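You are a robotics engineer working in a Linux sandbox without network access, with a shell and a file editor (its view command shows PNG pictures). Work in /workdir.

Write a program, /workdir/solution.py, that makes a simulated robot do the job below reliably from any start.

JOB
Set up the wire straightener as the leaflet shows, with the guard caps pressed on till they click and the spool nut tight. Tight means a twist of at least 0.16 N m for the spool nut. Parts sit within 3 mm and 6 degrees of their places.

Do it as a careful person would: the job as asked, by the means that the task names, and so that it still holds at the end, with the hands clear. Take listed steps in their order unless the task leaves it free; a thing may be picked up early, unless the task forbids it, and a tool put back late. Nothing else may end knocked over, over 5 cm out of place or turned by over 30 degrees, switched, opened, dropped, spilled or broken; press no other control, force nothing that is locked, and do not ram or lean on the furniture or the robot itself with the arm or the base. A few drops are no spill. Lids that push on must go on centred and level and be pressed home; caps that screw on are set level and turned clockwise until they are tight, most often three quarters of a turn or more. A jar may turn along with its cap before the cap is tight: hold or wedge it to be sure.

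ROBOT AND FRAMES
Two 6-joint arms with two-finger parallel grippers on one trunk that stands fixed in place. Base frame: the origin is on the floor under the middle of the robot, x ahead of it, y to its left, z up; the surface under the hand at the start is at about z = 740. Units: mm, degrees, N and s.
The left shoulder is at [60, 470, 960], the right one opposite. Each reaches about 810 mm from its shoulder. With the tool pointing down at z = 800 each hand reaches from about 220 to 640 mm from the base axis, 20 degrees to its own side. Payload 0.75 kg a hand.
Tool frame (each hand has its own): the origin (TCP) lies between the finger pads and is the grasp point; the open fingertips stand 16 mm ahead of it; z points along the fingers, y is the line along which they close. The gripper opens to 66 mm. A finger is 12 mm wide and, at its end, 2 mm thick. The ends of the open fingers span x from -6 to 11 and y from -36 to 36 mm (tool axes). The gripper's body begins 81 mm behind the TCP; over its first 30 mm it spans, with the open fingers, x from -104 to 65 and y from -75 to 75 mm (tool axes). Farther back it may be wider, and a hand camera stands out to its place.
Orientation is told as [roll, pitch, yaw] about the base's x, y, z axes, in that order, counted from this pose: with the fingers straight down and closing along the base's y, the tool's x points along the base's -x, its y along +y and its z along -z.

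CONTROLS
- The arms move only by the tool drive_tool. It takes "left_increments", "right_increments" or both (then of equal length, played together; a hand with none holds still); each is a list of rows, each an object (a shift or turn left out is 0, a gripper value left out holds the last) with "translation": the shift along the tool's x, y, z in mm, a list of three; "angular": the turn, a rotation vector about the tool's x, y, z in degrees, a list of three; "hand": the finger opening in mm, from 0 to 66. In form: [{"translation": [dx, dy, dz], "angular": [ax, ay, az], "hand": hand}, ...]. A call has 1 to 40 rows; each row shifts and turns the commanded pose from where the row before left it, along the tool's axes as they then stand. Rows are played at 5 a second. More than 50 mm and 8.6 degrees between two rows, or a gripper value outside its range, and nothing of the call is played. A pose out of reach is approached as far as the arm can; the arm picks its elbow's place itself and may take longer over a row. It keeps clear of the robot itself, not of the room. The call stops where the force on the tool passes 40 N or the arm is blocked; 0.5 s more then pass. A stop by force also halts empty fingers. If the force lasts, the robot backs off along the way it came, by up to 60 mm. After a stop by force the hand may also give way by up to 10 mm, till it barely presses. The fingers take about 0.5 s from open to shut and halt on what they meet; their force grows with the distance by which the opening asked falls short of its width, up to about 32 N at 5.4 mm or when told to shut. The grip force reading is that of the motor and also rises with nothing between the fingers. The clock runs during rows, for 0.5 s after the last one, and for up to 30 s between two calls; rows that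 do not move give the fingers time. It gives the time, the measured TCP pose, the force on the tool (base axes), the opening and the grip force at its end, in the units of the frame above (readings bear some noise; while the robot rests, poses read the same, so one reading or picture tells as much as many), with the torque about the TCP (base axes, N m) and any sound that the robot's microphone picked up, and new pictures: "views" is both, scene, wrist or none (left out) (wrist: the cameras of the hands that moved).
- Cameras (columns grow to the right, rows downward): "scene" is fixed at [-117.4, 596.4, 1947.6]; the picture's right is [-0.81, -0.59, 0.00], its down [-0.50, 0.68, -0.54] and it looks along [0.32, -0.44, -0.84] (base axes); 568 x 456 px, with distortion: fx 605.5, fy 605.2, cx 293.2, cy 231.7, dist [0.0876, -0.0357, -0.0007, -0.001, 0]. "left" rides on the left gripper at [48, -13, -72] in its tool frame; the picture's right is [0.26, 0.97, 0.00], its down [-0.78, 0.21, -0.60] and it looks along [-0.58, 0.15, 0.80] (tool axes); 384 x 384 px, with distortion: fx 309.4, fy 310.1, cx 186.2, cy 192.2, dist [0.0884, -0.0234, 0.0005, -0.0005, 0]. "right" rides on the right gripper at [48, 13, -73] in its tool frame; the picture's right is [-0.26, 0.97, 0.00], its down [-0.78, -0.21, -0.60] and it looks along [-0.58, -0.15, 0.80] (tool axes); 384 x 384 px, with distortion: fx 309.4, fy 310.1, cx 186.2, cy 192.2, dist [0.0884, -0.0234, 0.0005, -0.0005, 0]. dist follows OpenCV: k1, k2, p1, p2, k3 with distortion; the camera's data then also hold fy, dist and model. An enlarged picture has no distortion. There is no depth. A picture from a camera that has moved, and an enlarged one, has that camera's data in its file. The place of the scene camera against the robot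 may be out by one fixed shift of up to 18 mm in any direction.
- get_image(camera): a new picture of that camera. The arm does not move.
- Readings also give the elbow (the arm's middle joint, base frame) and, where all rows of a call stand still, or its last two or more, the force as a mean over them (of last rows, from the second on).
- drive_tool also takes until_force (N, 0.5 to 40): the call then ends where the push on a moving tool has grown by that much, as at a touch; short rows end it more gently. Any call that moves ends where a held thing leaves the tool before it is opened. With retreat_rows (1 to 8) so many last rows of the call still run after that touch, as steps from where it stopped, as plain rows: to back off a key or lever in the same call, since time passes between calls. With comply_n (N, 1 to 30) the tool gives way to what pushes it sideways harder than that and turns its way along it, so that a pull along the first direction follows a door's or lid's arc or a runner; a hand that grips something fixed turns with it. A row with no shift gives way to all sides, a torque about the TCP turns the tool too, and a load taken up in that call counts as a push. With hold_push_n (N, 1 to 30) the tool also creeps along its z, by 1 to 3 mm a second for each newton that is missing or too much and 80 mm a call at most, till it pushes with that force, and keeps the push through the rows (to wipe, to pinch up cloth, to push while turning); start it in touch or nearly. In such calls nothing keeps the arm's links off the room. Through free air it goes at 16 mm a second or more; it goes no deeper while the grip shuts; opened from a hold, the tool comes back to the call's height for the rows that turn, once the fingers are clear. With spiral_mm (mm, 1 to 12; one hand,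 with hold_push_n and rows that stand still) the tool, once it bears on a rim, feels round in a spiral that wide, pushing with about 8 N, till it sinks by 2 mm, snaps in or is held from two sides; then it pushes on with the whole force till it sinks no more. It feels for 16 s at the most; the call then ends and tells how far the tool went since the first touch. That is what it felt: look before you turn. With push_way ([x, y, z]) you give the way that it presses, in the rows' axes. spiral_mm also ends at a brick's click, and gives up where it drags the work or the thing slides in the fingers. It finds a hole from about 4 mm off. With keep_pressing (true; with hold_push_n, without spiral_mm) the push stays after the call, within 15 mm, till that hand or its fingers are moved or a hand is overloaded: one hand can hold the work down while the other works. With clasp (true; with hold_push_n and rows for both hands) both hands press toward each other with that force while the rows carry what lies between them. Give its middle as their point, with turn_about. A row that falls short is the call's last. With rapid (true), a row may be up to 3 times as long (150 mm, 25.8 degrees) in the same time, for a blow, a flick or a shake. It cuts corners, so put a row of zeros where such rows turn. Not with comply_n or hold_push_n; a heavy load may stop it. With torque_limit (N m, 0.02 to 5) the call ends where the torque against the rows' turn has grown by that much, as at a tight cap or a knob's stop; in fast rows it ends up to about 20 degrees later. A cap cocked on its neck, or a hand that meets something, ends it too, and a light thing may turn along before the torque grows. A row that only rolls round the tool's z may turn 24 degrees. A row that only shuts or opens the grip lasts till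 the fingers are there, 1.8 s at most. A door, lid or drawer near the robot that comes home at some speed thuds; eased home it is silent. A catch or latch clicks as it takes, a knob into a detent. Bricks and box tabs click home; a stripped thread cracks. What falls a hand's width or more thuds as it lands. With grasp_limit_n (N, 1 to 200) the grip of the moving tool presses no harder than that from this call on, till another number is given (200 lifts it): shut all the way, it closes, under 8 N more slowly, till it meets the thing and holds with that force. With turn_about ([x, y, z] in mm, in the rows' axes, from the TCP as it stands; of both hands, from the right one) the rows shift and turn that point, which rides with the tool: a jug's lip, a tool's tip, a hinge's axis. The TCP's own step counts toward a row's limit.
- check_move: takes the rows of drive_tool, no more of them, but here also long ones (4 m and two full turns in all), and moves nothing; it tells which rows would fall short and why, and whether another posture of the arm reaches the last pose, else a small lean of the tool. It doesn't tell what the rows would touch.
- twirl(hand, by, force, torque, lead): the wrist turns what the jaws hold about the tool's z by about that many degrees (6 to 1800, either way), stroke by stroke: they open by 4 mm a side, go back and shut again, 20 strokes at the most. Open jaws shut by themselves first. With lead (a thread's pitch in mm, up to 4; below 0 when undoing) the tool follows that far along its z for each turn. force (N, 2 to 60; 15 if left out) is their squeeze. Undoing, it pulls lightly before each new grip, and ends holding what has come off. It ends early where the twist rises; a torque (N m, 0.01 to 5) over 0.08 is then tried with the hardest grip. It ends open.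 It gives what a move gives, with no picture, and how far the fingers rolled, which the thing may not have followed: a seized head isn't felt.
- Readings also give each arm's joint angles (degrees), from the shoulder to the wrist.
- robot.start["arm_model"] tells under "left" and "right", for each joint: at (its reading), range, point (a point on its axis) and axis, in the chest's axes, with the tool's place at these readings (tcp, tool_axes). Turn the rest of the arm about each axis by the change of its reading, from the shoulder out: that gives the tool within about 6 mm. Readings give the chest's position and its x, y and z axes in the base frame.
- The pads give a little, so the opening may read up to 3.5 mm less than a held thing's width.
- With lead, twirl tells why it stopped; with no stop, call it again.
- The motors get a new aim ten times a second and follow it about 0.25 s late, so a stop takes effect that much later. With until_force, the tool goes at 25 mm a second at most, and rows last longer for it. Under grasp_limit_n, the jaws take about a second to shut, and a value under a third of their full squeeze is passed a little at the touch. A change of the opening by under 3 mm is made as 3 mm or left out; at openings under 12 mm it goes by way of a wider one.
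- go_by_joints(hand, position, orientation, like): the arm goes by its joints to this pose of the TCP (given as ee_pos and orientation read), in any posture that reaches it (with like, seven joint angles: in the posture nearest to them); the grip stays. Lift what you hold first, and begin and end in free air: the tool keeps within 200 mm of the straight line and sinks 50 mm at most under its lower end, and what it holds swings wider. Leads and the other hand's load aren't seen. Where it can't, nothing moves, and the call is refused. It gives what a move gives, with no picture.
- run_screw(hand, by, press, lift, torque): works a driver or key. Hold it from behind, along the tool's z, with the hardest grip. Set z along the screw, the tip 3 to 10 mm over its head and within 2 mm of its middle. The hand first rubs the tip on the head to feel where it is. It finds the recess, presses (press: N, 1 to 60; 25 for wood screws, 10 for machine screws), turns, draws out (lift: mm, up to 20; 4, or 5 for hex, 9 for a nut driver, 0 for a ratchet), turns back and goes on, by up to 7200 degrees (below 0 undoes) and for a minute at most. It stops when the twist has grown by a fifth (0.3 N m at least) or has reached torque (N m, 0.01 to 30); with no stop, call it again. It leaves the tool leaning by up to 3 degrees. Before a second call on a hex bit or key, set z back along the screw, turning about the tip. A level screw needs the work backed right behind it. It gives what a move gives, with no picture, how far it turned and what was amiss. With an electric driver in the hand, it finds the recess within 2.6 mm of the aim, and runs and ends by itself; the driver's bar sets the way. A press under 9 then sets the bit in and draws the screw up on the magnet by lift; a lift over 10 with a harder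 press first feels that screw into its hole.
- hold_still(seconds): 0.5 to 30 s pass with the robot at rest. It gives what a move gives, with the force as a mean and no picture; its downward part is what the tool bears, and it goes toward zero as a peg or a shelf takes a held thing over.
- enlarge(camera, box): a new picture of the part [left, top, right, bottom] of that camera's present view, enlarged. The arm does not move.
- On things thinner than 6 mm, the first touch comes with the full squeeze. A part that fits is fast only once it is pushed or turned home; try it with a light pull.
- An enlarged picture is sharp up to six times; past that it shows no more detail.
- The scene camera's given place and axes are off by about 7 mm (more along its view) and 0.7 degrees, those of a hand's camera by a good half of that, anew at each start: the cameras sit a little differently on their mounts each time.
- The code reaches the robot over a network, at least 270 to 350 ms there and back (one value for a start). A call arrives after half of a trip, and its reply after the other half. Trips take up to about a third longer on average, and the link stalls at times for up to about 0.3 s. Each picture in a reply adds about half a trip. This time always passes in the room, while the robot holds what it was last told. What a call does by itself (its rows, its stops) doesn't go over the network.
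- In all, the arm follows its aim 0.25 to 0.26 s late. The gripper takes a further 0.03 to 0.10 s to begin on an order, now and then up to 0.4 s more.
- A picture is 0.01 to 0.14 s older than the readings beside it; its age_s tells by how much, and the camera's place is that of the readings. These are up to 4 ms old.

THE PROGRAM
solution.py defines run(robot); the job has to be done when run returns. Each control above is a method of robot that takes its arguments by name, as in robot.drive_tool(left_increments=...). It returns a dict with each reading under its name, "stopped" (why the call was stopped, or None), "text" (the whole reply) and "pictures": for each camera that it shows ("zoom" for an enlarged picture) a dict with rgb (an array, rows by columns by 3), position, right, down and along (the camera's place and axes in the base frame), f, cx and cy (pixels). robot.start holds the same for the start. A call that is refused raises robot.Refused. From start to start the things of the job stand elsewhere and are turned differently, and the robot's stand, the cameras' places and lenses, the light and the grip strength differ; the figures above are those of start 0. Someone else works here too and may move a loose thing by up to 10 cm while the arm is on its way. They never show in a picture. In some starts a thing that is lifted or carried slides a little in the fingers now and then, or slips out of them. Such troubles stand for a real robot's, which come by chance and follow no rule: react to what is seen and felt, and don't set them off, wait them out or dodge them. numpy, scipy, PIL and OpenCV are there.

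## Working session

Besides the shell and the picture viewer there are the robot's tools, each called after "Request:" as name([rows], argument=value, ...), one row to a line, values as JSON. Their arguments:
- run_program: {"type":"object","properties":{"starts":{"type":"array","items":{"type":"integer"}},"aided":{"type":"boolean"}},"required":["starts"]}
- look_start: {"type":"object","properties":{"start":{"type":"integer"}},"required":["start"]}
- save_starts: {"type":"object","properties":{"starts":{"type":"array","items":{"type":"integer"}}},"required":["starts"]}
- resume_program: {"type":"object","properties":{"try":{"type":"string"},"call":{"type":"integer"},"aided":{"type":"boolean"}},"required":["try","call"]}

Start 0 reads:
clock: 0.0
left_ee_pos: [330.9, 121.7, 992.4]
left_orientation: [0.7, 0.7, -0.2]
left_wrist_force: [-0.2, -0.3, -0.1]
left_ft_torque: [0.01, 0.02, 0.01]
left_gripper_width: 66.0
left_finger_force: 0.1
left_joint angles: [52.1, 17.5, 0.0, 79.4, 0.1, 84.1, 51.9]
left_elbow: [150.0, 354.0, 1228.1]
right_ee_pos: [372.8, -186.8, 1021.2]
right_orientation: [-0.6, 0.6, 0.2]
right_wrist_force: [-0.9, -0.6, 0.9]
right_ft_torque: [-0.01, 0.05, -0.02]
right_gripper_width: 66.0
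right_finger_force: 0.1
right_joint angles: [42.1, 13.0, 0.0, 80.4, 0.0, 87.5, 41.9]
right_elbow: [152.8, -386.0, 1239.0]
chest position: [0.0, 0.1, 960.0]
chest axes: [[1.0, 0.0, 0.0], [0.0, 1.0, 0.0], [0.0, 0.0, 1.0]]
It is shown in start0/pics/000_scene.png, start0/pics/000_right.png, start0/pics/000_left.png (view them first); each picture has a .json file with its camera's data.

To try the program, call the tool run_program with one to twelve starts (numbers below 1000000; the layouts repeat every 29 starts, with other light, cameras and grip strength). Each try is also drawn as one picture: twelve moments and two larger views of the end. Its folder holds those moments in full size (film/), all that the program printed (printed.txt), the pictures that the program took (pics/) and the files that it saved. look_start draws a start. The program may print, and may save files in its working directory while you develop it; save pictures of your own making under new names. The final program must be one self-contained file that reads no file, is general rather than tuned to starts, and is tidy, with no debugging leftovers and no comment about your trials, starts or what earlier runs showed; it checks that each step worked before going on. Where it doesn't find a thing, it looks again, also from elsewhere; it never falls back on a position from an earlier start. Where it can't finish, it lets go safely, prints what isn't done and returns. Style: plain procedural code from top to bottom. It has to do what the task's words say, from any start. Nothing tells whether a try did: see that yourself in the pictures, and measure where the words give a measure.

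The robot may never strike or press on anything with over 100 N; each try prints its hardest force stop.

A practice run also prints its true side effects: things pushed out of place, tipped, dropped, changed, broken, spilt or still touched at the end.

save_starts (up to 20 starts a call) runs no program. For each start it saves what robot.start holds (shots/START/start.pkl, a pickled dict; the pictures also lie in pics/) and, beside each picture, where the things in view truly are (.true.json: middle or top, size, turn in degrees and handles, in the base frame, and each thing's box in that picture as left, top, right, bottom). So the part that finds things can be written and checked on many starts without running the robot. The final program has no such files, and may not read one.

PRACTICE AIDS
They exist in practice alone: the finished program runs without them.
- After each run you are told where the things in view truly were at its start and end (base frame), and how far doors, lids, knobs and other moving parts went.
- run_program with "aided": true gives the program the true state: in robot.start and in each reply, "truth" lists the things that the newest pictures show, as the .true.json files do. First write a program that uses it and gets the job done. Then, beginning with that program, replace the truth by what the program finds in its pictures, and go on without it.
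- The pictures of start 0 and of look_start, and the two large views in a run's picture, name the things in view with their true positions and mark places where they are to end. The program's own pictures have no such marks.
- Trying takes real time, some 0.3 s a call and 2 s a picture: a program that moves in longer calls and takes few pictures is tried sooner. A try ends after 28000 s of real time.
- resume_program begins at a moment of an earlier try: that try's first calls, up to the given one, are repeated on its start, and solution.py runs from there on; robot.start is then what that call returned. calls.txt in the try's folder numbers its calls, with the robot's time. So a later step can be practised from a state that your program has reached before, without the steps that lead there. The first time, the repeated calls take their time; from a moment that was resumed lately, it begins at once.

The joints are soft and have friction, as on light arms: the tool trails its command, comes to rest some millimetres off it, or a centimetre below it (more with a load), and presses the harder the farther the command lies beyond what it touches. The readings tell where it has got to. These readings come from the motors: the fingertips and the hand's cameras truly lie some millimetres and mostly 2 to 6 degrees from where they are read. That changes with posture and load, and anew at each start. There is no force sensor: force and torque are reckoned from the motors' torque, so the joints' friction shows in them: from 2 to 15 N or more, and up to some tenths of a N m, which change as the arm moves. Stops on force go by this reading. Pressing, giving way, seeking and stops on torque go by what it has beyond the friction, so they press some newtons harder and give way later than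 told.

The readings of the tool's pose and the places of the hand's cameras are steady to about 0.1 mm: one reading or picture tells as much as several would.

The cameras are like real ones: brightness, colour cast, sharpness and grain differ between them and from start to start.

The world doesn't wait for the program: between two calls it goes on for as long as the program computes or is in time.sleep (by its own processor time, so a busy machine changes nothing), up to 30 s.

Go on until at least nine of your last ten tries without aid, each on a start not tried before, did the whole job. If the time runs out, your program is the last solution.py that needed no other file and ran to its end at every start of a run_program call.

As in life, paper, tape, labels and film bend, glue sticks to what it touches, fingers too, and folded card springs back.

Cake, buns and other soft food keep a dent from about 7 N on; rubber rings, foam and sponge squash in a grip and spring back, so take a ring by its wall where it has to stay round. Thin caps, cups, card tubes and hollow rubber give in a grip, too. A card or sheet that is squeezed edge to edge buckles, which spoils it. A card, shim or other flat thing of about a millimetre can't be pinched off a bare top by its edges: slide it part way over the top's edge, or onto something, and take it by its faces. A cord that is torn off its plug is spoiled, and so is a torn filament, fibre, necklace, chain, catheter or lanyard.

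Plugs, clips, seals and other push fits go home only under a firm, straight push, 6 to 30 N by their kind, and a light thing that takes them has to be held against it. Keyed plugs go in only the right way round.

```bash
cd /workdir; ls -laR . | head -50; cat start0/pics/*.json; nproc; free -g; python3 -V; pip list 2>/dev/null
```

```text
.:
total 16
drwxr-xr-x  4 agent agent 4096 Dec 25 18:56 .
drwxr-xr-x 22 root  root  4096 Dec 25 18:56 ..
drwxr-xr-x  2 agent agent 4096 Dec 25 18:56 pics
drwxr-xr-x  3 agent agent 4096 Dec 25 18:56 start0

./pics:
total 8
drwxr-xr-x 2 agent agent 4096 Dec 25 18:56 .
drwxr-xr-x 4 agent agent 4096 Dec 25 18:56 ..

./start0:
total 12
drwxr-xr-x 3 agent agent 4096 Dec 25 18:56 .
drwxr-xr-x 4 agent agent 4096 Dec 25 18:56 ..
drwxr-xr-x 2 agent agent 4096 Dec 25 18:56 pics

./start0/pics:
total 848
drwxr-xr-x 2 agent agent   4096 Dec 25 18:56 .
drwxr-xr-x 3 agent agent   4096 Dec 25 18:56 ..
-rw-r--r-- 1 agent agent    271 Jan  1  1970 000_left.json
-rw-r--r-- 1 agent agent 199101 Jan  1  1970 000_left.png
-rw-r--r-- 1 agent agent    277 Jan  1  1970 000_right.json
-rw-r--r-- 1 agent agent 232262 Jan  1  1970 000_right.png
-rw-r--r-- 1 agent agent    277 Jan  1  1970 000_scene.json
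-rw-r--r-- 1 agent agent 412206 Jan  1  1970 000_scene.png
{"position": [283.1, 107.5, 1066.4], "right": [-0.2527, 0.9674, 0.0137], "down": [0.7828, 0.196, 0.5906], "along": [0.5687, 0.16, -0.8068], "f": 309.4, "cx": 186.2, "cy": 192.2, "fy": 310.1, "dist": [0.0884, -0.0234, 0.0005, -0.0005, 0], "model": "radial", "age_s": 0.08}{"position": [326.3, -173.7, 1094.2], "right": [0.2524, 0.9675, -0.0133], "down": [0.7825, -0.1961, 0.591], "along": [0.5691, -0.1596, -0.8066], "f": 309.4, "cx": 186.2, "cy": 192.2, "fy": 310.1, "dist": [0.0884, -0.0234, 0.0005, -0.0005, 0], "model": "radial", "age_s": 0.077}{"position": [-117.4, 596.4, 1947.6], "right": [-0.8062, -0.5917, 0.0], "down": [-0.4974, 0.6778, -0.5414], "along": [0.3203, -0.4365, -0.8408], "f": 605.5, "cx": 293.2, "cy": 231.7, "fy": 605.2, "dist": [0.0876, -0.0357, -0.0007, -0.001, 0], "model": "radial", "age_s": 0.076}2
               total        used        free      shared  buff/cache   available
Mem:               3           0           3           0           0           3
Swap:              0           0           0
Python 3.13.15
```

View /workdir/start0/pics/000_scene.png

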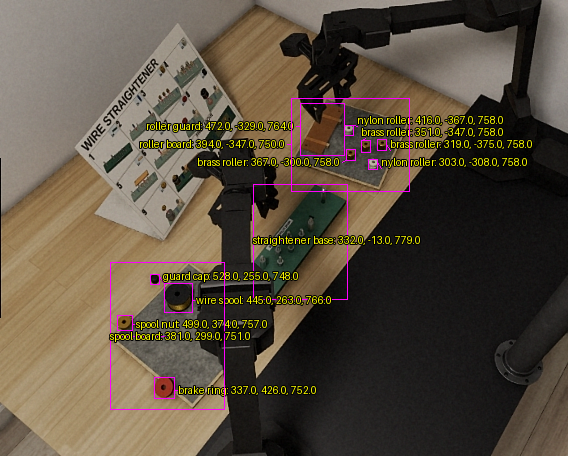

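View /workdir/start0/pics/000_right.png

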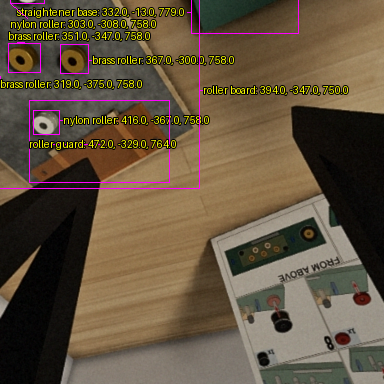

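View /workdir/start0/pics/000_left.png

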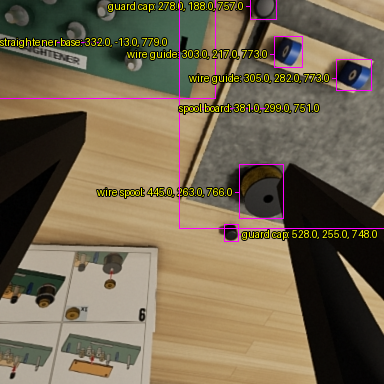

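Request:
save_starts(starts=[0,1,2,3,4,5,6,7,8,9,10,11,12,13,14,15,16,17,18,19])

```text
shots/0: start.pkl, pics/000_scene.true.json, pics/000_right.true.json, pics/000_left.true.json
shots/1: start.pkl, pics/000_scene.true.json, pics/000_right.true.json, pics/000_left.true.json
shots/2: start.pkl, pics/000_scene.true.json, pics/000_right.true.json, pics/000_left.true.json
shots/3: start.pkl, pics/000_scene.true.json, pics/000_right.true.json, pics/000_left.true.json
shots/4: start.pkl, pics/000_scene.true.json, pics/000_right.true.json, pics/000_left.true.json
shots/5: start.pkl, pics/000_scene.true.json, pics/000_right.true.json, pics/000_left.true.json
shots/6: start.pkl, pics/000_scene.true.json, pics/000_right.true.json, pics/000_left.true.json
shots/7: start.pkl, pics/000_scene.true.json, pics/000_right.true.json, pics/000_left.true.json
shots/8: start.pkl, pics/000_scene.true.json, pics/000_right.true.json, pics/000_left.true.json
shots/9: start.pkl, pics/000_scene.true.json, pics/000_right.true.json, pics/000_left.true.json
shots/10: start.pkl, pics/000_scene.true.json, pics/000_right.true.json, pics/000_left.true.json
shots/11: start.pkl, pics/000_scene.true.json, pics/000_right.true.json, pics/000_left.true.json
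shots/12: start.pkl, pics/000_scene.true.json, pics/000_right.true.json, pics/000_left.true.json
shots/13: start.pkl, pics/000_scene.true.json, pics/000_right.true.json, pics/000_left.true.json
shots/14: start.pkl, pics/000_scene.true.json, pics/000_right.true.json, pics/000_left.true.json
shots/15: start.pkl, pics/000_scene.true.json, pics/000_right.true.json, pics/000_left.true.json
shots/16: start.pkl, pics/000_scene.true.json, pics/000_right.true.json, pics/000_left.true.json
shots/17: start.pkl, pics/000_scene.true.json, pics/000_right.true.json, pics/000_left.true.json
shots/18: start.pkl, pics/000_scene.true.json, pics/000_right.true.json, pics/000_left.true.json
shots/19: start.pkl, pics/000_scene.true.json, pics/000_right.true.json, pics/000_left.true.json
```

Request:
look_start(start=1)

```text
clock: 0.0
left_ee_pos: [323.9, 139.8, 1035.8]
left_orientation: [0.6, 0.6, -0.3]
left_wrist_force: [-0.5, 0.2, -0.4]
left_ft_torque: [0.04, 0.0, 0.02]
left_gripper_width: 65.9
left_finger_force: 0.1
left_joint angles: [51.3, 13.0, 0.0, 77.6, 0.1, 90.2, 51.0]
left_elbow: [137.8, 372.0, 1239.2]
right_ee_pos: [389.9, -233.1, 1024.8]
right_orientation: [-0.6, 0.7, 0.2]
right_wrist_force: [-1.2, -0.5, -0.9]
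right_ft_torque: [0.01, -0.05, 0.04]
right_gripper_width: 65.9
right_finger_force: 0.1
right_joint angles: [35.7, 9.9, 0.0, 84.1, 0.0, 87.0, 35.5]
right_elbow: [149.2, -406.1, 1245.1]
chest position: [0.1, -0.1, 960.0]
chest axes: [[1.0, 0.0, 0.0], [0.0, 1.0, 0.0], [0.0, 0.0, 1.0]]
pictures: runs/002_start1/pics/000_scene.png, runs/002_start1/pics/000_right.png, runs/002_start1/pics/000_left.png
```

Request:
save_starts(starts=[20,21,22,23,24,25,26,27,28,29,30,31,32,33,34,35,36,37,38,39])

```text
shots/20: start.pkl, pics/000_scene.true.json, pics/000_right.true.json, pics/000_left.true.json
shots/21: start.pkl, pics/000_scene.true.json, pics/000_right.true.json, pics/000_left.true.json
shots/22: start.pkl, pics/000_scene.true.json, pics/000_right.true.json, pics/000_left.true.json
shots/23: start.pkl, pics/000_scene.true.json, pics/000_right.true.json, pics/000_left.true.json
shots/24: start.pkl, pics/000_scene.true.json, pics/000_right.true.json, pics/000_left.true.json
shots/25: start.pkl, pics/000_scene.true.json, pics/000_right.true.json, pics/000_left.true.json
shots/26: start.pkl, pics/000_scene.true.json, pics/000_right.true.json, pics/000_left.true.json
shots/27: start.pkl, pics/000_scene.true.json, pics/000_right.true.json, pics/000_left.true.json
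shots/28: start.pkl, pics/000_scene.true.json, pics/000_right.true.json, pics/000_left.true.json
shots/29: start.pkl, pics/000_scene.true.json, pics/000_right.true.json, pics/000_left.true.json
shots/30: start.pkl, pics/000_scene.true.json, pics/000_right.true.json, pics/000_left.true.json
shots/31: start.pkl, pics/000_scene.true.json, pics/000_right.true.json, pics/000_left.true.json
shots/32: start.pkl, pics/000_scene.true.json, pics/000_right.true.json, pics/000_left.true.json
shots/33: start.pkl, pics/000_scene.true.json, pics/000_right.true.json, pics/000_left.true.json
shots/34: start.pkl, pics/000_scene.true.json, pics/000_right.true.json, pics/000_left.true.json
shots/35: start.pkl, pics/000_scene.true.json, pics/000_right.true.json, pics/000_left.true.json
shots/36: start.pkl, pics/000_scene.true.json, pics/000_right.true.json, pics/000_left.true.json
shots/37: start.pkl, pics/000_scene.true.json, pics/000_right.true.json, pics/000_left.true.json
shots/38: start.pkl, pics/000_scene.true.json, pics/000_right.true.json, pics/000_left.true.json
shots/39: start.pkl, pics/000_scene.true.json, pics/000_right.true.json, pics/000_left.true.json
```

```bash
cd /workdir; ls shots/0 shots/0/pics; cat shots/0/pics/000_scene.true.json; echo; cat shots/0/pics/000_left.true.json; python3 -c "
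import pickle
d=pickle.load(open('shots/0/start.pkl','rb'))
for k,v in d.items():
    if k=='pictures':
        for c,p in v.items(): print(c,{a:(b if a!='rgb' else b.shape) for a,b in p.items()})
    else: print(k,repr(v))
"; python3 -c "import cv2,scipy,numpy,PIL;print(cv2.__version__,scipy.__version__,numpy.__version__,PIL.__version__)"; python3 -c "import matplotlib"; python3 -c "import sklearn"; python3 -c "import torch"; which gcc g++ cc
```

```text
shots/0:
pics
start.pkl

shots/0/pics:
000_left.json
000_left.png
000_left.true.json
000_right.json
000_right.png
000_right.true.json
000_scene.json
000_scene.png
000_scene.true.json
{"time_s": 0.0, "things": [{"name": "straightener base", "centre": [332.0, -13.0, 779.0], "size": [320.0, 90.0, 78.0], "yaw": 93.0, "tilt": 0, "foot_top_z": [740.0, 817.0], "box": [253, 184, 347, 299]}, {"name": "brake ring", "centre": [337.0, 426.0, 752.0], "size": [40.0, 40.0, 10.0], "yaw": 108.0, "tilt": 24, "foot_top_z": [738.0, 767.0], "box": [154, 377, 174, 398]}, {"name": "wire spool", "centre": [445.0, 263.0, 766.0], "size": [54.0, 54.0, 34.0], "yaw": -169.0, "tilt": 0, "foot_top_z": [749.0, 783.0], "box": [164, 283, 192, 312]}, {"name": "brass roller", "centre": [367.0, -300.0, 758.0], "size": [22.0, 22.0, 18.0], "yaw": -170.0, "tilt": 0, "foot_top_z": [749.0, 767.0], "box": [346, 149, 355, 160]}, {"name": "nylon roller", "centre": [303.0, -308.0, 758.0], "size": [22.0, 22.0, 18.0], "yaw": -138.0, "tilt": 0, "foot_top_z": [749.0, 767.0], "box": [368, 159, 377, 169]}, {"name": "brass roller", "centre": [351.0, -347.0, 758.0], "size": [22.0, 22.0, 18.0], "yaw": -76.0, "tilt": 0, "foot_top_z": [749.0, 767.0], "box": [361, 140, 370, 152]}, {"name": "nylon roller", "centre": [416.0, -367.0, 758.0], "size": [22.0, 22.0, 18.0], "yaw": 15.0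, "tilt": 0, "foot_top_z": [749.0, 767.0], "box": [344, 125, 353, 135]}, {"name": "brass roller", "centre": [319.0, -375.0, 758.0], "size": [22.0, 22.0, 18.0], "yaw": -148.0, "tilt": 0, "foot_top_z": [749.0, 767.0], "box": [377, 139, 386, 150]}, {"name": "roller guard", "centre": [472.0, -329.0, 764.0], "size": [168.0, 56.0, 6.0], "yaw": -77.0, "tilt": 0, "foot_top_z": [761.0, 767.0], "box": [300, 103, 344, 155]}, {"name": "wire guide", "centre": [305.0, 282.0, 773.0], "size": [8.0, 18.0, 44.0], "yaw": -92.0, "tilt": 0, "foot_top_z": [751.0, 795.0]}, {"name": "wire guide", "centre": [303.0, 217.0, 773.0], "size": [8.0, 18.0, 44.0], "yaw": -92.0, "tilt": 0, "foot_top_z": [751.0, 795.0]}, {"name": "spool nut", "centre": [499.0, 374.0, 757.0], "size": [29.0, 29.0, 16.0], "yaw": -167.0, "tilt": 0, "foot_top_z": [749.0, 765.0], "box": [117, 315, 132, 330]}, {"name": "guard cap", "centre": [528.0, 255.0, 748.0], "size": [18.0, 18.0, 16.0], "yaw": 25.0, "tilt": 0, "foot_top_z": [740.0, 756.0], "box": [150, 274, 159, 284]}, {"name": "guard cap", "centre": [278.0, 188.0, 757.0], "size": [18.0, 18.0, 16.0], "yaw": -75.0, "tilt": 0, "foot_top_z": [749.0, 765.0]}, {"name": "spool board", "centre": [381.0, 299.0, 751.0], "size": [240.0, 240.0, 23.0], "yaw": -92.0, "tilt": 0, "foot_top_z": [740.0, 763.0], "box": [110, 262, 224, 409]}, {"name": "roller board", "centre": [394.0, -347.0, 750.0], "size": [240.0, 240.0, 21.0], "yaw": -77.0, "tilt": 0, "foot_top_z": [740.0, 761.0], "box": [291, 98, 409, 191]}]}
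{"time_s": 0.0, "things": [{"name": "straightener base", "centre": [332.0, -13.0, 779.0], "size": [320.0, 90.0, 78.0], "yaw": 93.0, "tilt": 0, "foot_top_z": [740.0, 817.0], "box": [-19, -13, 215, 98]}, {"name": "brake ring", "centre": [337.0, 426.0, 752.0], "size": [40.0, 40.0, 10.0], "yaw": 108.0, "tilt": 24, "foot_top_z": [738.0, 767.0]}, {"name": "wire spool", "centre": [445.0, 263.0, 766.0], "size": [54.0, 54.0, 34.0], "yaw": -169.0, "tilt": 0, "foot_top_z": [749.0, 783.0], "box": [239, 164, 283, 218]}, {"name": "brass roller", "centre": [367.0, -300.0, 758.0], "size": [22.0, 22.0, 18.0], "yaw": -170.0, "tilt": 0, "foot_top_z": [749.0, 767.0]}, {"name": "nylon roller", "centre": [303.0, -308.0, 758.0], "size": [22.0, 22.0, 18.0], "yaw": -138.0, "tilt": 0, "foot_top_z": [749.0, 767.0]}, {"name": "brass roller", "centre": [351.0, -347.0, 758.0], "size": [22.0, 22.0, 18.0], "yaw": -76.0, "tilt": 0, "foot_top_z": [749.0, 767.0]}, {"name": "nylon roller", "centre": [416.0, -367.0, 758.0], "size": [22.0, 22.0, 18.0], "yaw": 15.0, "tilt": 0, "foot_top_z": [749.0, 767.0]}, {"name": "brass roller", "centre": [319.0, -375.0, 758.0], "size": [22.0, 22.0, 18.0], "yaw": -148.0, "tilt": 0, "foot_top_z": [749.0, 767.0]}, {"name": "roller guard", "centre": [472.0, -329.0, 764.0], "size": [168.0, 56.0, 6.0], "yaw": -77.0, "tilt": 0, "foot_top_z": [761.0, 767.0]}, {"name": "wire guide", "centre": [305.0, 282.0, 773.0], "size": [8.0, 18.0, 44.0], "yaw": -92.0, "tilt": 0, "foot_top_z": [751.0, 795.0], "box": [336, 59, 371, 90]}, {"name": "wire guide", "centre": [303.0, 217.0, 773.0], "size": [8.0, 18.0, 44.0], "yaw": -92.0, "tilt": 0, "foot_top_z": [751.0, 795.0], "box": [274, 36, 302, 67]}, {"name": "spool nut", "centre": [499.0, 374.0, 757.0], "size": [29.0, 29.0, 16.0], "yaw": -167.0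, "tilt": 0, "foot_top_z": [749.0, 765.0]}, {"name": "guard cap", "centre": [528.0, 255.0, 748.0], "size": [18.0, 18.0, 16.0], "yaw": 25.0, "tilt": 0, "foot_top_z": [740.0, 756.0], "box": [224, 224, 238, 241]}, {"name": "guard cap", "centre": [278.0, 188.0, 757.0], "size": [18.0, 18.0, 16.0], "yaw": -75.0, "tilt": 0, "foot_top_z": [749.0, 765.0], "box": [250, -8, 276, 19]}, {"name": "spool board", "centre": [381.0, 299.0, 751.0], "size": [240.0, 240.0, 23.0], "yaw": -92.0, "tilt": 0, "foot_top_z": [740.0, 763.0], "box": [179, -13, 391, 228]}, {"name": "roller board", "centre": [394.0, -347.0, 750.0], "size": [240.0, 240.0, 21.0], "yaw": -77.0, "tilt": 0, "foot_top_z": [740.0, 761.0]}]}stopped None
text 'clock: 0.0\nleft_ee_pos: [330.9, 121.7, 992.4]\nleft_orientation: [0.7, 0.7, -0.2]\nleft_wrist_force: [-0.2, -0.3, -0.1]\nleft_ft_torque: [0.01, 0.02, 0.01]\nleft_gripper_width: 66.0\nleft_finger_force: 0.1\nleft_joint angles: [52.1, 17.5, 0.0, 79.4, 0.1, 84.1, 51.9]\nleft_elbow: [150.0, 354.0, 1228.1]\nright_ee_pos: [372.8, -186.8, 1021.2]\nright_orientation: [-0.6, 0.6, 0.2]\nright_wrist_force: [-0.9, -0.6, 0.9]\nright_ft_torque: [-0.01, 0.05, -0.02]\nright_gripper_width: 66.0\nright_finger_force: 0.1\nright_joint angles: [42.1, 13.0, 0.0, 80.4, 0.0, 87.5, 41.9]\nright_elbow: [152.8, -386.0, 1239.0]\nchest position: [0.0, 0.1, 960.0]\nchest axes: [[1.0, 0.0, 0.0], [0.0, 1.0, 0.0], [0.0, 0.0, 1.0]]'
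clock 0.0
left_ee_pos [330.9, 121.7, 992.4]
left_orientation [0.7, 0.7, -0.2]
left_wrist_force [-0.2, -0.3, -0.1]
left_ft_torque [0.01, 0.02, 0.01]
left_gripper_width 66.0
left_finger_force 0.1
left_joint angles [52.1, 17.5, 0.0, 79.4, 0.1, 84.1, 51.9]
left_elbow [150.0, 354.0, 1228.1]
right_ee_pos [372.8, -186.8, 1021.2]
right_orientation [-0.6, 0.6, 0.2]
right_wrist_force [-0.9, -0.6, 0.9]
right_ft_torque [-0.01, 0.05, -0.02]
right_gripper_width 66.0
right_finger_force 0.1
right_joint angles [42.1, 13.0, 0.0, 80.4, 0.0, 87.5, 41.9]
right_elbow [152.8, -386.0, 1239.0]
chest position [0.0, 0.1, 960.0]
chest axes [[1.0, 0.0, 0.0], [0.0, 1.0, 0.0], [0.0, 0.0, 1.0]]
scene {'position': array([-117.4,  596.4, 1947.6]), 'right': array([-0.8062, -0.5917,  0.    ]), 'down': array([-0.4974,  0.6778, -0.5414]), 'along': array([ 0.3203, -0.4365, -0.8408]), 'f': 605.5, 'cx': 293.2, 'cy': 231.7, 'fy': 605.2, 'dist': array([ 0.0876, -0.0357, -0.0007, -0.001 ,  0.    ]), 'model': 'radial', 'age_s': 0.076, 'rgb': (456, 568, 3)}
right {'position': array([ 326.3, -173.7, 1094.2]), 'right': array([ 0.2524,  0.9675, -0.0133]), 'down': array([ 0.7825, -0.1961,  0.591 ]), 'along': array([ 0.5691, -0.1596, -0.8066]), 'f': 309.4, 'cx': 186.2, 'cy': 192.2, 'fy': 310.1, 'dist': array([ 0.0884, -0.0234,  0.0005, -0.0005,  0.    ]), 'model': 'radial', 'age_s': 0.077, 'rgb': (384, 384, 3)}
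left {'position': array([ 283.1,  107.5, 1066.4]), 'right': array([-0.2527,  0.9674,  0.0137]), 'down': array([0.7828, 0.196 , 0.5906]), 'along': array([ 0.5687,  0.16  , -0.8068]), 'f': 309.4, 'cx': 186.2, 'cy': 192.2, 'fy': 310.1, 'dist': array([ 0.0884, -0.0234,  0.0005, -0.0005,  0.    ]), 'model': 'radial', 'age_s': 0.08, 'rgb': (384, 384, 3)}
arm_model {'left': {'at': [52.1, 17.49, 0.0, 79.43, 0.12, 84.07, 51.88], 'range': [[-175.0, 175.0], [-104.0, 70.0], [0.0, 0.0], [2.0, 178.0], [-175.0, 175.0], [-105.0, 126.0], [-175.0, 175.0]], 'point': [[60.0, 470.0, -48.0], [60.0, 470.0, 0.0], [60.0, 470.0, 0.0], [150.3, 354.0, 268.2], [272.2, 197.4, 244.1], [333.2, 119.0, 232.1], [331.9, 120.3, 127.4]], 'axis': [[0.0, 0.0, -1.0], [0.7891, 0.6142, 0.0], [0.0, 0.0, 0.0], [0.7891, 0.6142, 0.0], [-0.6098, 0.7834, 0.1205], [0.789, 0.6144, -0.0021], [0.0123, -0.0123, 0.9999]], 'slides': [False, False, False, False, False, False, False], 'tcp': [330.8, 121.5, 32.4], 'tool_axes': [[-0.9999, 0.0028, 0.0115], [0.0029, 0.9999, 0.0122], [-0.0115, 0.0123, -0.9999]]}, 'right': {'at': [42.14, 13.01, 0.0, 80.41, 0.01, 87.46, 41.87], 'range': [[-175.0, 175.0], [-104.0, 70.0], [0.0, 0.0], [2.0, 178.0], [-175.0, 175.0], [-105.0, 126.0], [-175.0, 175.0]], 'point': [[60.0, -470.0, -48.1], [60.0, -470.0, 0.0], [60.0, -470.0, 0.0], [153.1, -385.7, 278.9], [301.1, -251.8, 266.9], [375.2, -184.8, 261.0], [373.9, -185.9, 156.2]], 'axis': [[0.0, 0.0, 1.0], [-0.671, 0.7415, 0.0], [0.0, 0.0, 0.0], [-0.671, 0.7415, 0.0], [0.7402, 0.6698, -0.0598], [-0.671, 0.7415, 0.0003], [-0.0116, -0.0101, -0.9999]], 'slides': [False, False, False, False, False, False, False], 'tcp': [372.9, -186.8, 61.2], 'tool_axes': [[-0.9999, -0.0039, 0.0108], [-0.004, 0.9999, -0.0101], [-0.0108, -0.0101, -0.9999]]}}
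4.12.0 1.16.1 2.3.5 12.3.0Traceback (most recent call last):
  File "<string>", line 1, in <module>
    import matplotlib
ModuleNotFoundError: No module named 'matplotlib'
Traceback (most recent call last):
  File "<string>", line 1, in <module>
    import sklearn
ModuleNotFoundError: No module named 'sklearn'
Traceback (most recent call last):
  File "<string>", line 1, in <module>
    import torch
ModuleNotFoundError: No module named 'torch'
which: no gcc in (/usr/local/sbin:/usr/local/bin:/usr/sbin:/usr/bin:/sbin:/bin)
which: no g++ in (/usr/local/sbin:/usr/local/bin:/usr/sbin:/usr/bin:/sbin:/bin)
which: no cc in (/usr/local/sbin:/usr/local/bin:/usr/sbin:/usr/bin:/sbin:/bin)
```

View /workdir/runs/002_start1/pics/000_scene.png

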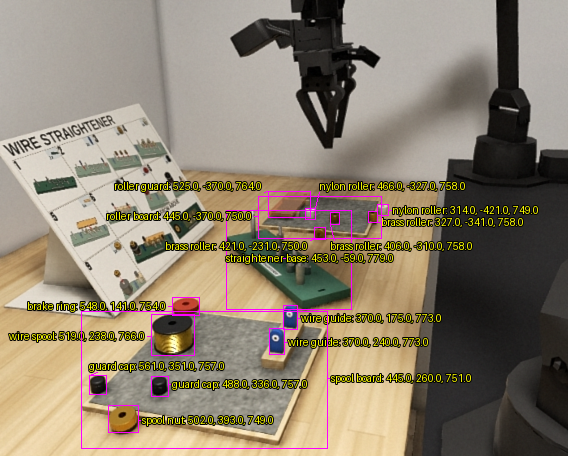

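```bash
cd /workdir; mkdir -p tmp; cat > tools_m.py <<'E'
import pickle,numpy as np,cv2,json
from PIL import Image
def mont(ims,n,out,scale=1):
    h=max(i.shape[0] for i in ims);w=max(i.shape[1] for i in ims)
    r=(len(ims)+n-1)//n
    M=np.zeros((r*h,n*w,3),np.uint8)
    for k,i in enumerate(ims):
        M[k//n*h:k//n*h+i.shape[0],k%n*w:k%n*w+i.shape[1]]=i
    if scale!=1: M=cv2.resize(M,None,fx=scale,fy=scale,interpolation=cv2.INTER_AREA if scale<1 else cv2.INTER_CUBIC)
    Image.fromarray(M).save(out)
E
python3 -c "
from tools_m import *
for a in (0,12):
  ims=[]
  for s in range(a,a+12):
    d=pickle.load(open(f'shots/{s}/start.pkl','rb'))
    im=d['pictures']['scene']['rgb'].copy(); cv2.putText(im,str(s),(5,25),0,0.9,(255,0,0),2); ims.append(im)
  mont(ims,4,f'tmp/m{a}.png',0.85)
for s in range(40):
    d=pickle.load(open(f'shots/{s}/start.pkl','rb'))
    p=d['pictures']
    print(s,p['scene']['position'],p['scene']['rgb'].shape,p['scene']['f'],p['left']['rgb'].shape,p['left']['f'],p['right']['f'],d['chest position'],d['left_ee_pos'],d['right_ee_pos'],d['arm_model']['left']['point'][1])
"
```

```text
0 [-117.4  596.4 1947.6] (456, 568, 3) 605.5 (384, 384, 3) 309.4 309.4 [0.0, 0.1, 960.0] [330.9, 121.7, 992.4] [372.8, -186.8, 1021.2] [60.0, 470.0, 0.0]
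1 [ 173.1  837.3 1157.4] (456, 568, 3) 560.2 (384, 384, 3) 309.4 309.4 [0.1, -0.1, 960.0] [323.9, 139.8, 1035.8] [389.9, -233.1, 1024.8] [60.0, 470.0, 0.0]
2 [  40.   165.5 1792.1] (456, 568, 3) 464.1 (384, 384, 3) 309.4 309.4 [-0.0, -0.0, 959.9] [337.6, 103.9, 998.0] [347.6, -231.8, 1061.5] [60.0, 470.0, 0.0]
3 [ 347.6  -73.8 1873.1] (456, 568, 3) 479.6 (384, 384, 3) 309.4 309.4 [0.1, 0.0, 959.9] [317.8, 154.4, 1048.2] [324.8, -137.3, 1030.4] [60.0, 470.0, 0.0]
4 [ 330.3  -83.  1832.7] (456, 568, 3) 485.8 (384, 384, 3) 309.4 309.4 [-0.0, 0.1, 959.9] [316.7, 156.9, 1055.0] [304.9, -177.1, 1097.2] [60.0, 470.0, 0.0]
5 [ 376.7  581.6 1600.3] (456, 568, 3) 473.4 (384, 384, 3) 309.4 309.4 [-0.0, 0.2, 960.0] [333.8, 113.1, 991.9] [270.7, -99.9, 1083.0] [60.0, 470.0, 0.0]
6 [ 171.9  831.3 1654.8] (456, 568, 3) 605.5 (384, 384, 3) 309.4 309.4 [-0.0, 0.1, 960.0] [323.4, 718.0, 996.4] [334.2, -111.3, 1006.3] [60.0, 470.0, 0.0]
7 [ 113.4 -222.1 2142.7] (456, 568, 3) 605.5 (384, 384, 3) 309.4 309.4 [0.1, 0.1, 960.0] [261.7, 123.8, 1093.8] [307.3, -174.5, 1086.9] [60.0, 470.0, 0.0]
8 [-316.8  464.2 1464.5] (456, 568, 3) 522.4 (384, 384, 3) 309.4 309.4 [0.1, 0.0, 959.9] [277.7, 80.3, 1086.1] [301.7, -184.7, 1092.2] [60.0, 470.0, 0.0]
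9 [ 343.  -332.9 1767.7] (456, 568, 3) 500.1 (384, 384, 3) 309.4 309.4 [-0.1, -0.1, 960.0] [274.2, 91.0, 1079.5] [318.6, -152.0, 1068.9] [60.0, 470.0, 0.0]
10 [-142.3  722.6 1813. ] (456, 568, 3) 605.5 (384, 384, 3) 309.4 309.4 [-0.0, -0.1, 960.0] [332.8, 117.3, 1050.9] [324.9, -137.2, 1027.5] [60.0, 470.0, 0.0]
11 [ -61.5  175.3 2104. ] (456, 568, 3) 605.5 (384, 384, 3) 309.4 309.4 [0.1, 0.0, 959.9] [281.0, 66.8, 1044.3] [361.5, -207.9, 993.0] [60.0, 470.0, 0.0]
12 [ -66.1  729.9 1233.9] (456, 568, 3) 562.5 (384, 384, 3) 309.4 309.4 [0.0, 0.1, 960.0] [323.3, 141.8, 1010.4] [350.1, -226.6, 999.9] [60.0, 470.0, 0.0]
13 [  17.1  710.  1285.2] (456, 568, 3) 522.7 (384, 384, 3) 309.4 309.4 [-0.1, -0.1, 959.9] [322.3, 144.3, 1024.7] [365.2, -201.5, 1031.3] [60.0, 470.0, 0.0]
14 [ -90.4  592.1 1480.1] (456, 568, 3) 507.2 (384, 384, 3) 309.4 309.4 [-0.1, 0.1, 960.0] [325.8, 135.3, 1018.2] [311.8, -166.4, 1095.9] [60.0, 470.0, 0.0]
15 [-241.4  715.8 1780.9] (456, 568, 3) 605.5 (384, 384, 3) 309.4 309.4 [0.0, 0.1, 960.2] [279.5, 72.5, 1057.7] [322.4, -143.2, 1024.0] [60.0, 470.0, 0.0]
16 [  77.7 -517.4 1658.2] (456, 568, 3) 521.1 (384, 384, 3) 309.4 309.4 [0.2, 0.2, 959.9] [345.7, 64.9, 992.6] [353.3, -222.9, 1032.7] [60.0, 470.0, 0.0]
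17 [ 525.1  795.2 1427.1] (456, 568, 3) 411.4 (384, 384, 3) 309.4 309.4 [-0.0, -0.1, 960.1] [334.1, 111.5, 994.4] [395.0, -132.2, 968.0] [60.0, 470.0, 0.0]
18 [-188.7  818.4 1620.9] (456, 568, 3) 605.5 (384, 384, 3) 309.4 309.4 [-0.0, -0.0, 960.2] [342.9, 80.5, 990.1] [383.8, -278.1, 1022.5] [60.0, 470.0, 0.0]
19 [ 190.6   28.4 1846.3] (456, 568, 3) 483.0 (384, 384, 3) 309.4 309.4 [0.0, 0.0, 960.0] [340.7, 87.0, 967.7] [453.4, -302.6, 996.1] [60.0, 470.0, 0.0]
20 [  71.6 -423.3 1670.7] (456, 568, 3) 519.4 (384, 384, 3) 309.4 309.4 [0.2, 0.0, 960.1] [330.8, 123.5, 1026.4] [332.4, -116.0, 1003.6] [60.0, 470.0, 0.0]
21 [ 222.7  811.4 1389. ] (456, 568, 3) 531.3 (384, 384, 3) 309.4 309.4 [-0.0, 0.2, 960.1] [328.1, 130.8, 997.4] [332.3, -117.6, 1041.2] [60.0, 470.0, 0.0]
22 [ -47.3   22.7 1807.9] (456, 568, 3) 548.7 (384, 384, 3) 309.4 309.4 [-0.1, -0.0, 960.1] [269.2, 106.2, 1064.9] [373.5, -185.1, 993.7] [60.0, 470.0, 0.0]
23 [ 355.6  759.1 1369.1] (456, 568, 3) 459.5 (384, 384, 3) 309.4 309.4 [-0.0, -0.1, 960.2] [328.5, 129.6, 1038.8] [301.0, -184.6, 1080.0] [60.0, 470.0, 0.0]
24 [   8.7   17.5 2153.3] (456, 568, 3) 605.5 (384, 384, 3) 309.4 309.4 [-0.2, -0.0, 960.0] [318.4, 154.2, 1020.1] [337.5, -101.4, 1016.3] [60.0, 470.0, 0.0]
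25 [ 289.8  922.9 1077.6] (456, 568, 3) 566.0 (384, 384, 3) 309.4 309.4 [-0.1, 0.2, 960.1] [321.8, 147.3, 1032.6] [443.4, -253.4, 990.4] [60.0, 470.0, 0.0]
26 [ 153.8  776.5 1373.5] (456, 568, 3) 605.5 (384, 384, 3) 309.4 309.4 [-0.1, -0.2, 960.3] [319.2, 150.2, 1020.4] [321.2, -146.7, 1053.7] [60.0, 470.0, 0.0]
27 [  73.5 -493.5 1632.7] (456, 568, 3) 472.9 (384, 384, 3) 309.4 309.4 [-0.1, -0.1, 960.1] [259.5, 127.9, 1075.9] [335.1, -108.5, 1012.2] [60.0, 470.0, 0.0]
28 [  94.9  834.9 1074. ] (456, 568, 3) 605.5 (384, 384, 3) 309.4 309.4 [0.1, -0.1, 960.0] [340.9, 89.8, 966.9] [316.6, -156.4, 1068.3] [60.0, 470.0, 0.0]
29 [  74.   165.2 1786.6] (456, 568, 3) 455.9 (384, 384, 3) 309.4 309.4 [0.1, -0.2, 960.0] [336.3, 104.0, 1009.0] [351.4, -225.4, 1077.7] [60.0, 470.0, 0.0]
30 [  88.6  762.1 1294.1] (456, 568, 3) 576.1 (384, 384, 3) 309.4 309.4 [0.2, 0.1, 959.9] [327.2, 131.1, 1017.9] [364.4, -202.6, 998.5] [60.0, 470.0, 0.0]
31 [  18.    20.2 1802.1] (456, 568, 3) 447.5 (384, 384, 3) 309.4 309.4 [0.0, 0.1, 960.0] [282.2, 60.0, 1059.9] [361.1, -209.2, 1041.7] [60.0, 470.0, 0.0]
32 [ -22.   760.5 1820.1] (456, 568, 3) 605.5 (384, 384, 3) 309.4 309.4 [0.2, -0.1, 960.2] [385.8, 157.6, 967.9] [324.0, -139.4, 1059.7] [60.0, 470.0, 0.0]
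33 [ 202.2 -448.7 1671.5] (456, 568, 3) 425.7 (384, 384, 3) 309.4 309.4 [-0.1, 0.1, 960.1] [315.0, 160.6, 1088.0] [332.1, -116.7, 999.2] [60.0, 470.0, 0.0]
34 [ 314.1  726.6 1421.5] (456, 568, 3) 504.6 (384, 384, 3) 309.4 309.4 [-0.1, -0.1, 960.1] [313.5, 162.8, 1066.3] [336.0, -105.1, 1020.0] [60.0, 470.0, 0.0]
35 [ 288.2  555.4 1686.3] (456, 568, 3) 479.5 (384, 384, 3) 309.4 309.4 [0.1, 0.0, 960.0] [309.3, 172.3, 1060.9] [384.4, -159.8, 967.7] [60.0, 470.0, 0.0]
36 [ 152.  1045.8 1591.7] (456, 568, 3) 605.5 (384, 384, 3) 309.4 309.4 [0.1, -0.1, 960.0] [278.8, 76.8, 1049.2] [371.2, -190.2, 996.4] [60.0, 470.0, 0.0]
37 [-343.4  382.7 1497.9] (456, 568, 3) 554.2 (384, 384, 3) 309.4 309.4 [0.1, 0.1, 960.1] [277.1, 81.4, 1063.7] [404.2, -267.3, 1056.0] [60.0, 470.0, 0.0]
38 [ 246.4 -515.  2062.6] (456, 568, 3) 605.5 (384, 384, 3) 309.4 309.4 [-0.0, 0.0, 959.9] [320.1, 149.5, 1053.0] [392.8, -220.7, 992.7] [60.0, 470.0, 0.0]
39 [-116.2   14.3 2089.7] (456, 568, 3) 605.5 (384, 384, 3) 309.4 309.4 [-0.0, 0.2, 960.0] [260.9, 124.7, 1084.1] [335.9, -106.9, 1010.9] [60.0, 470.0, 0.0]
```

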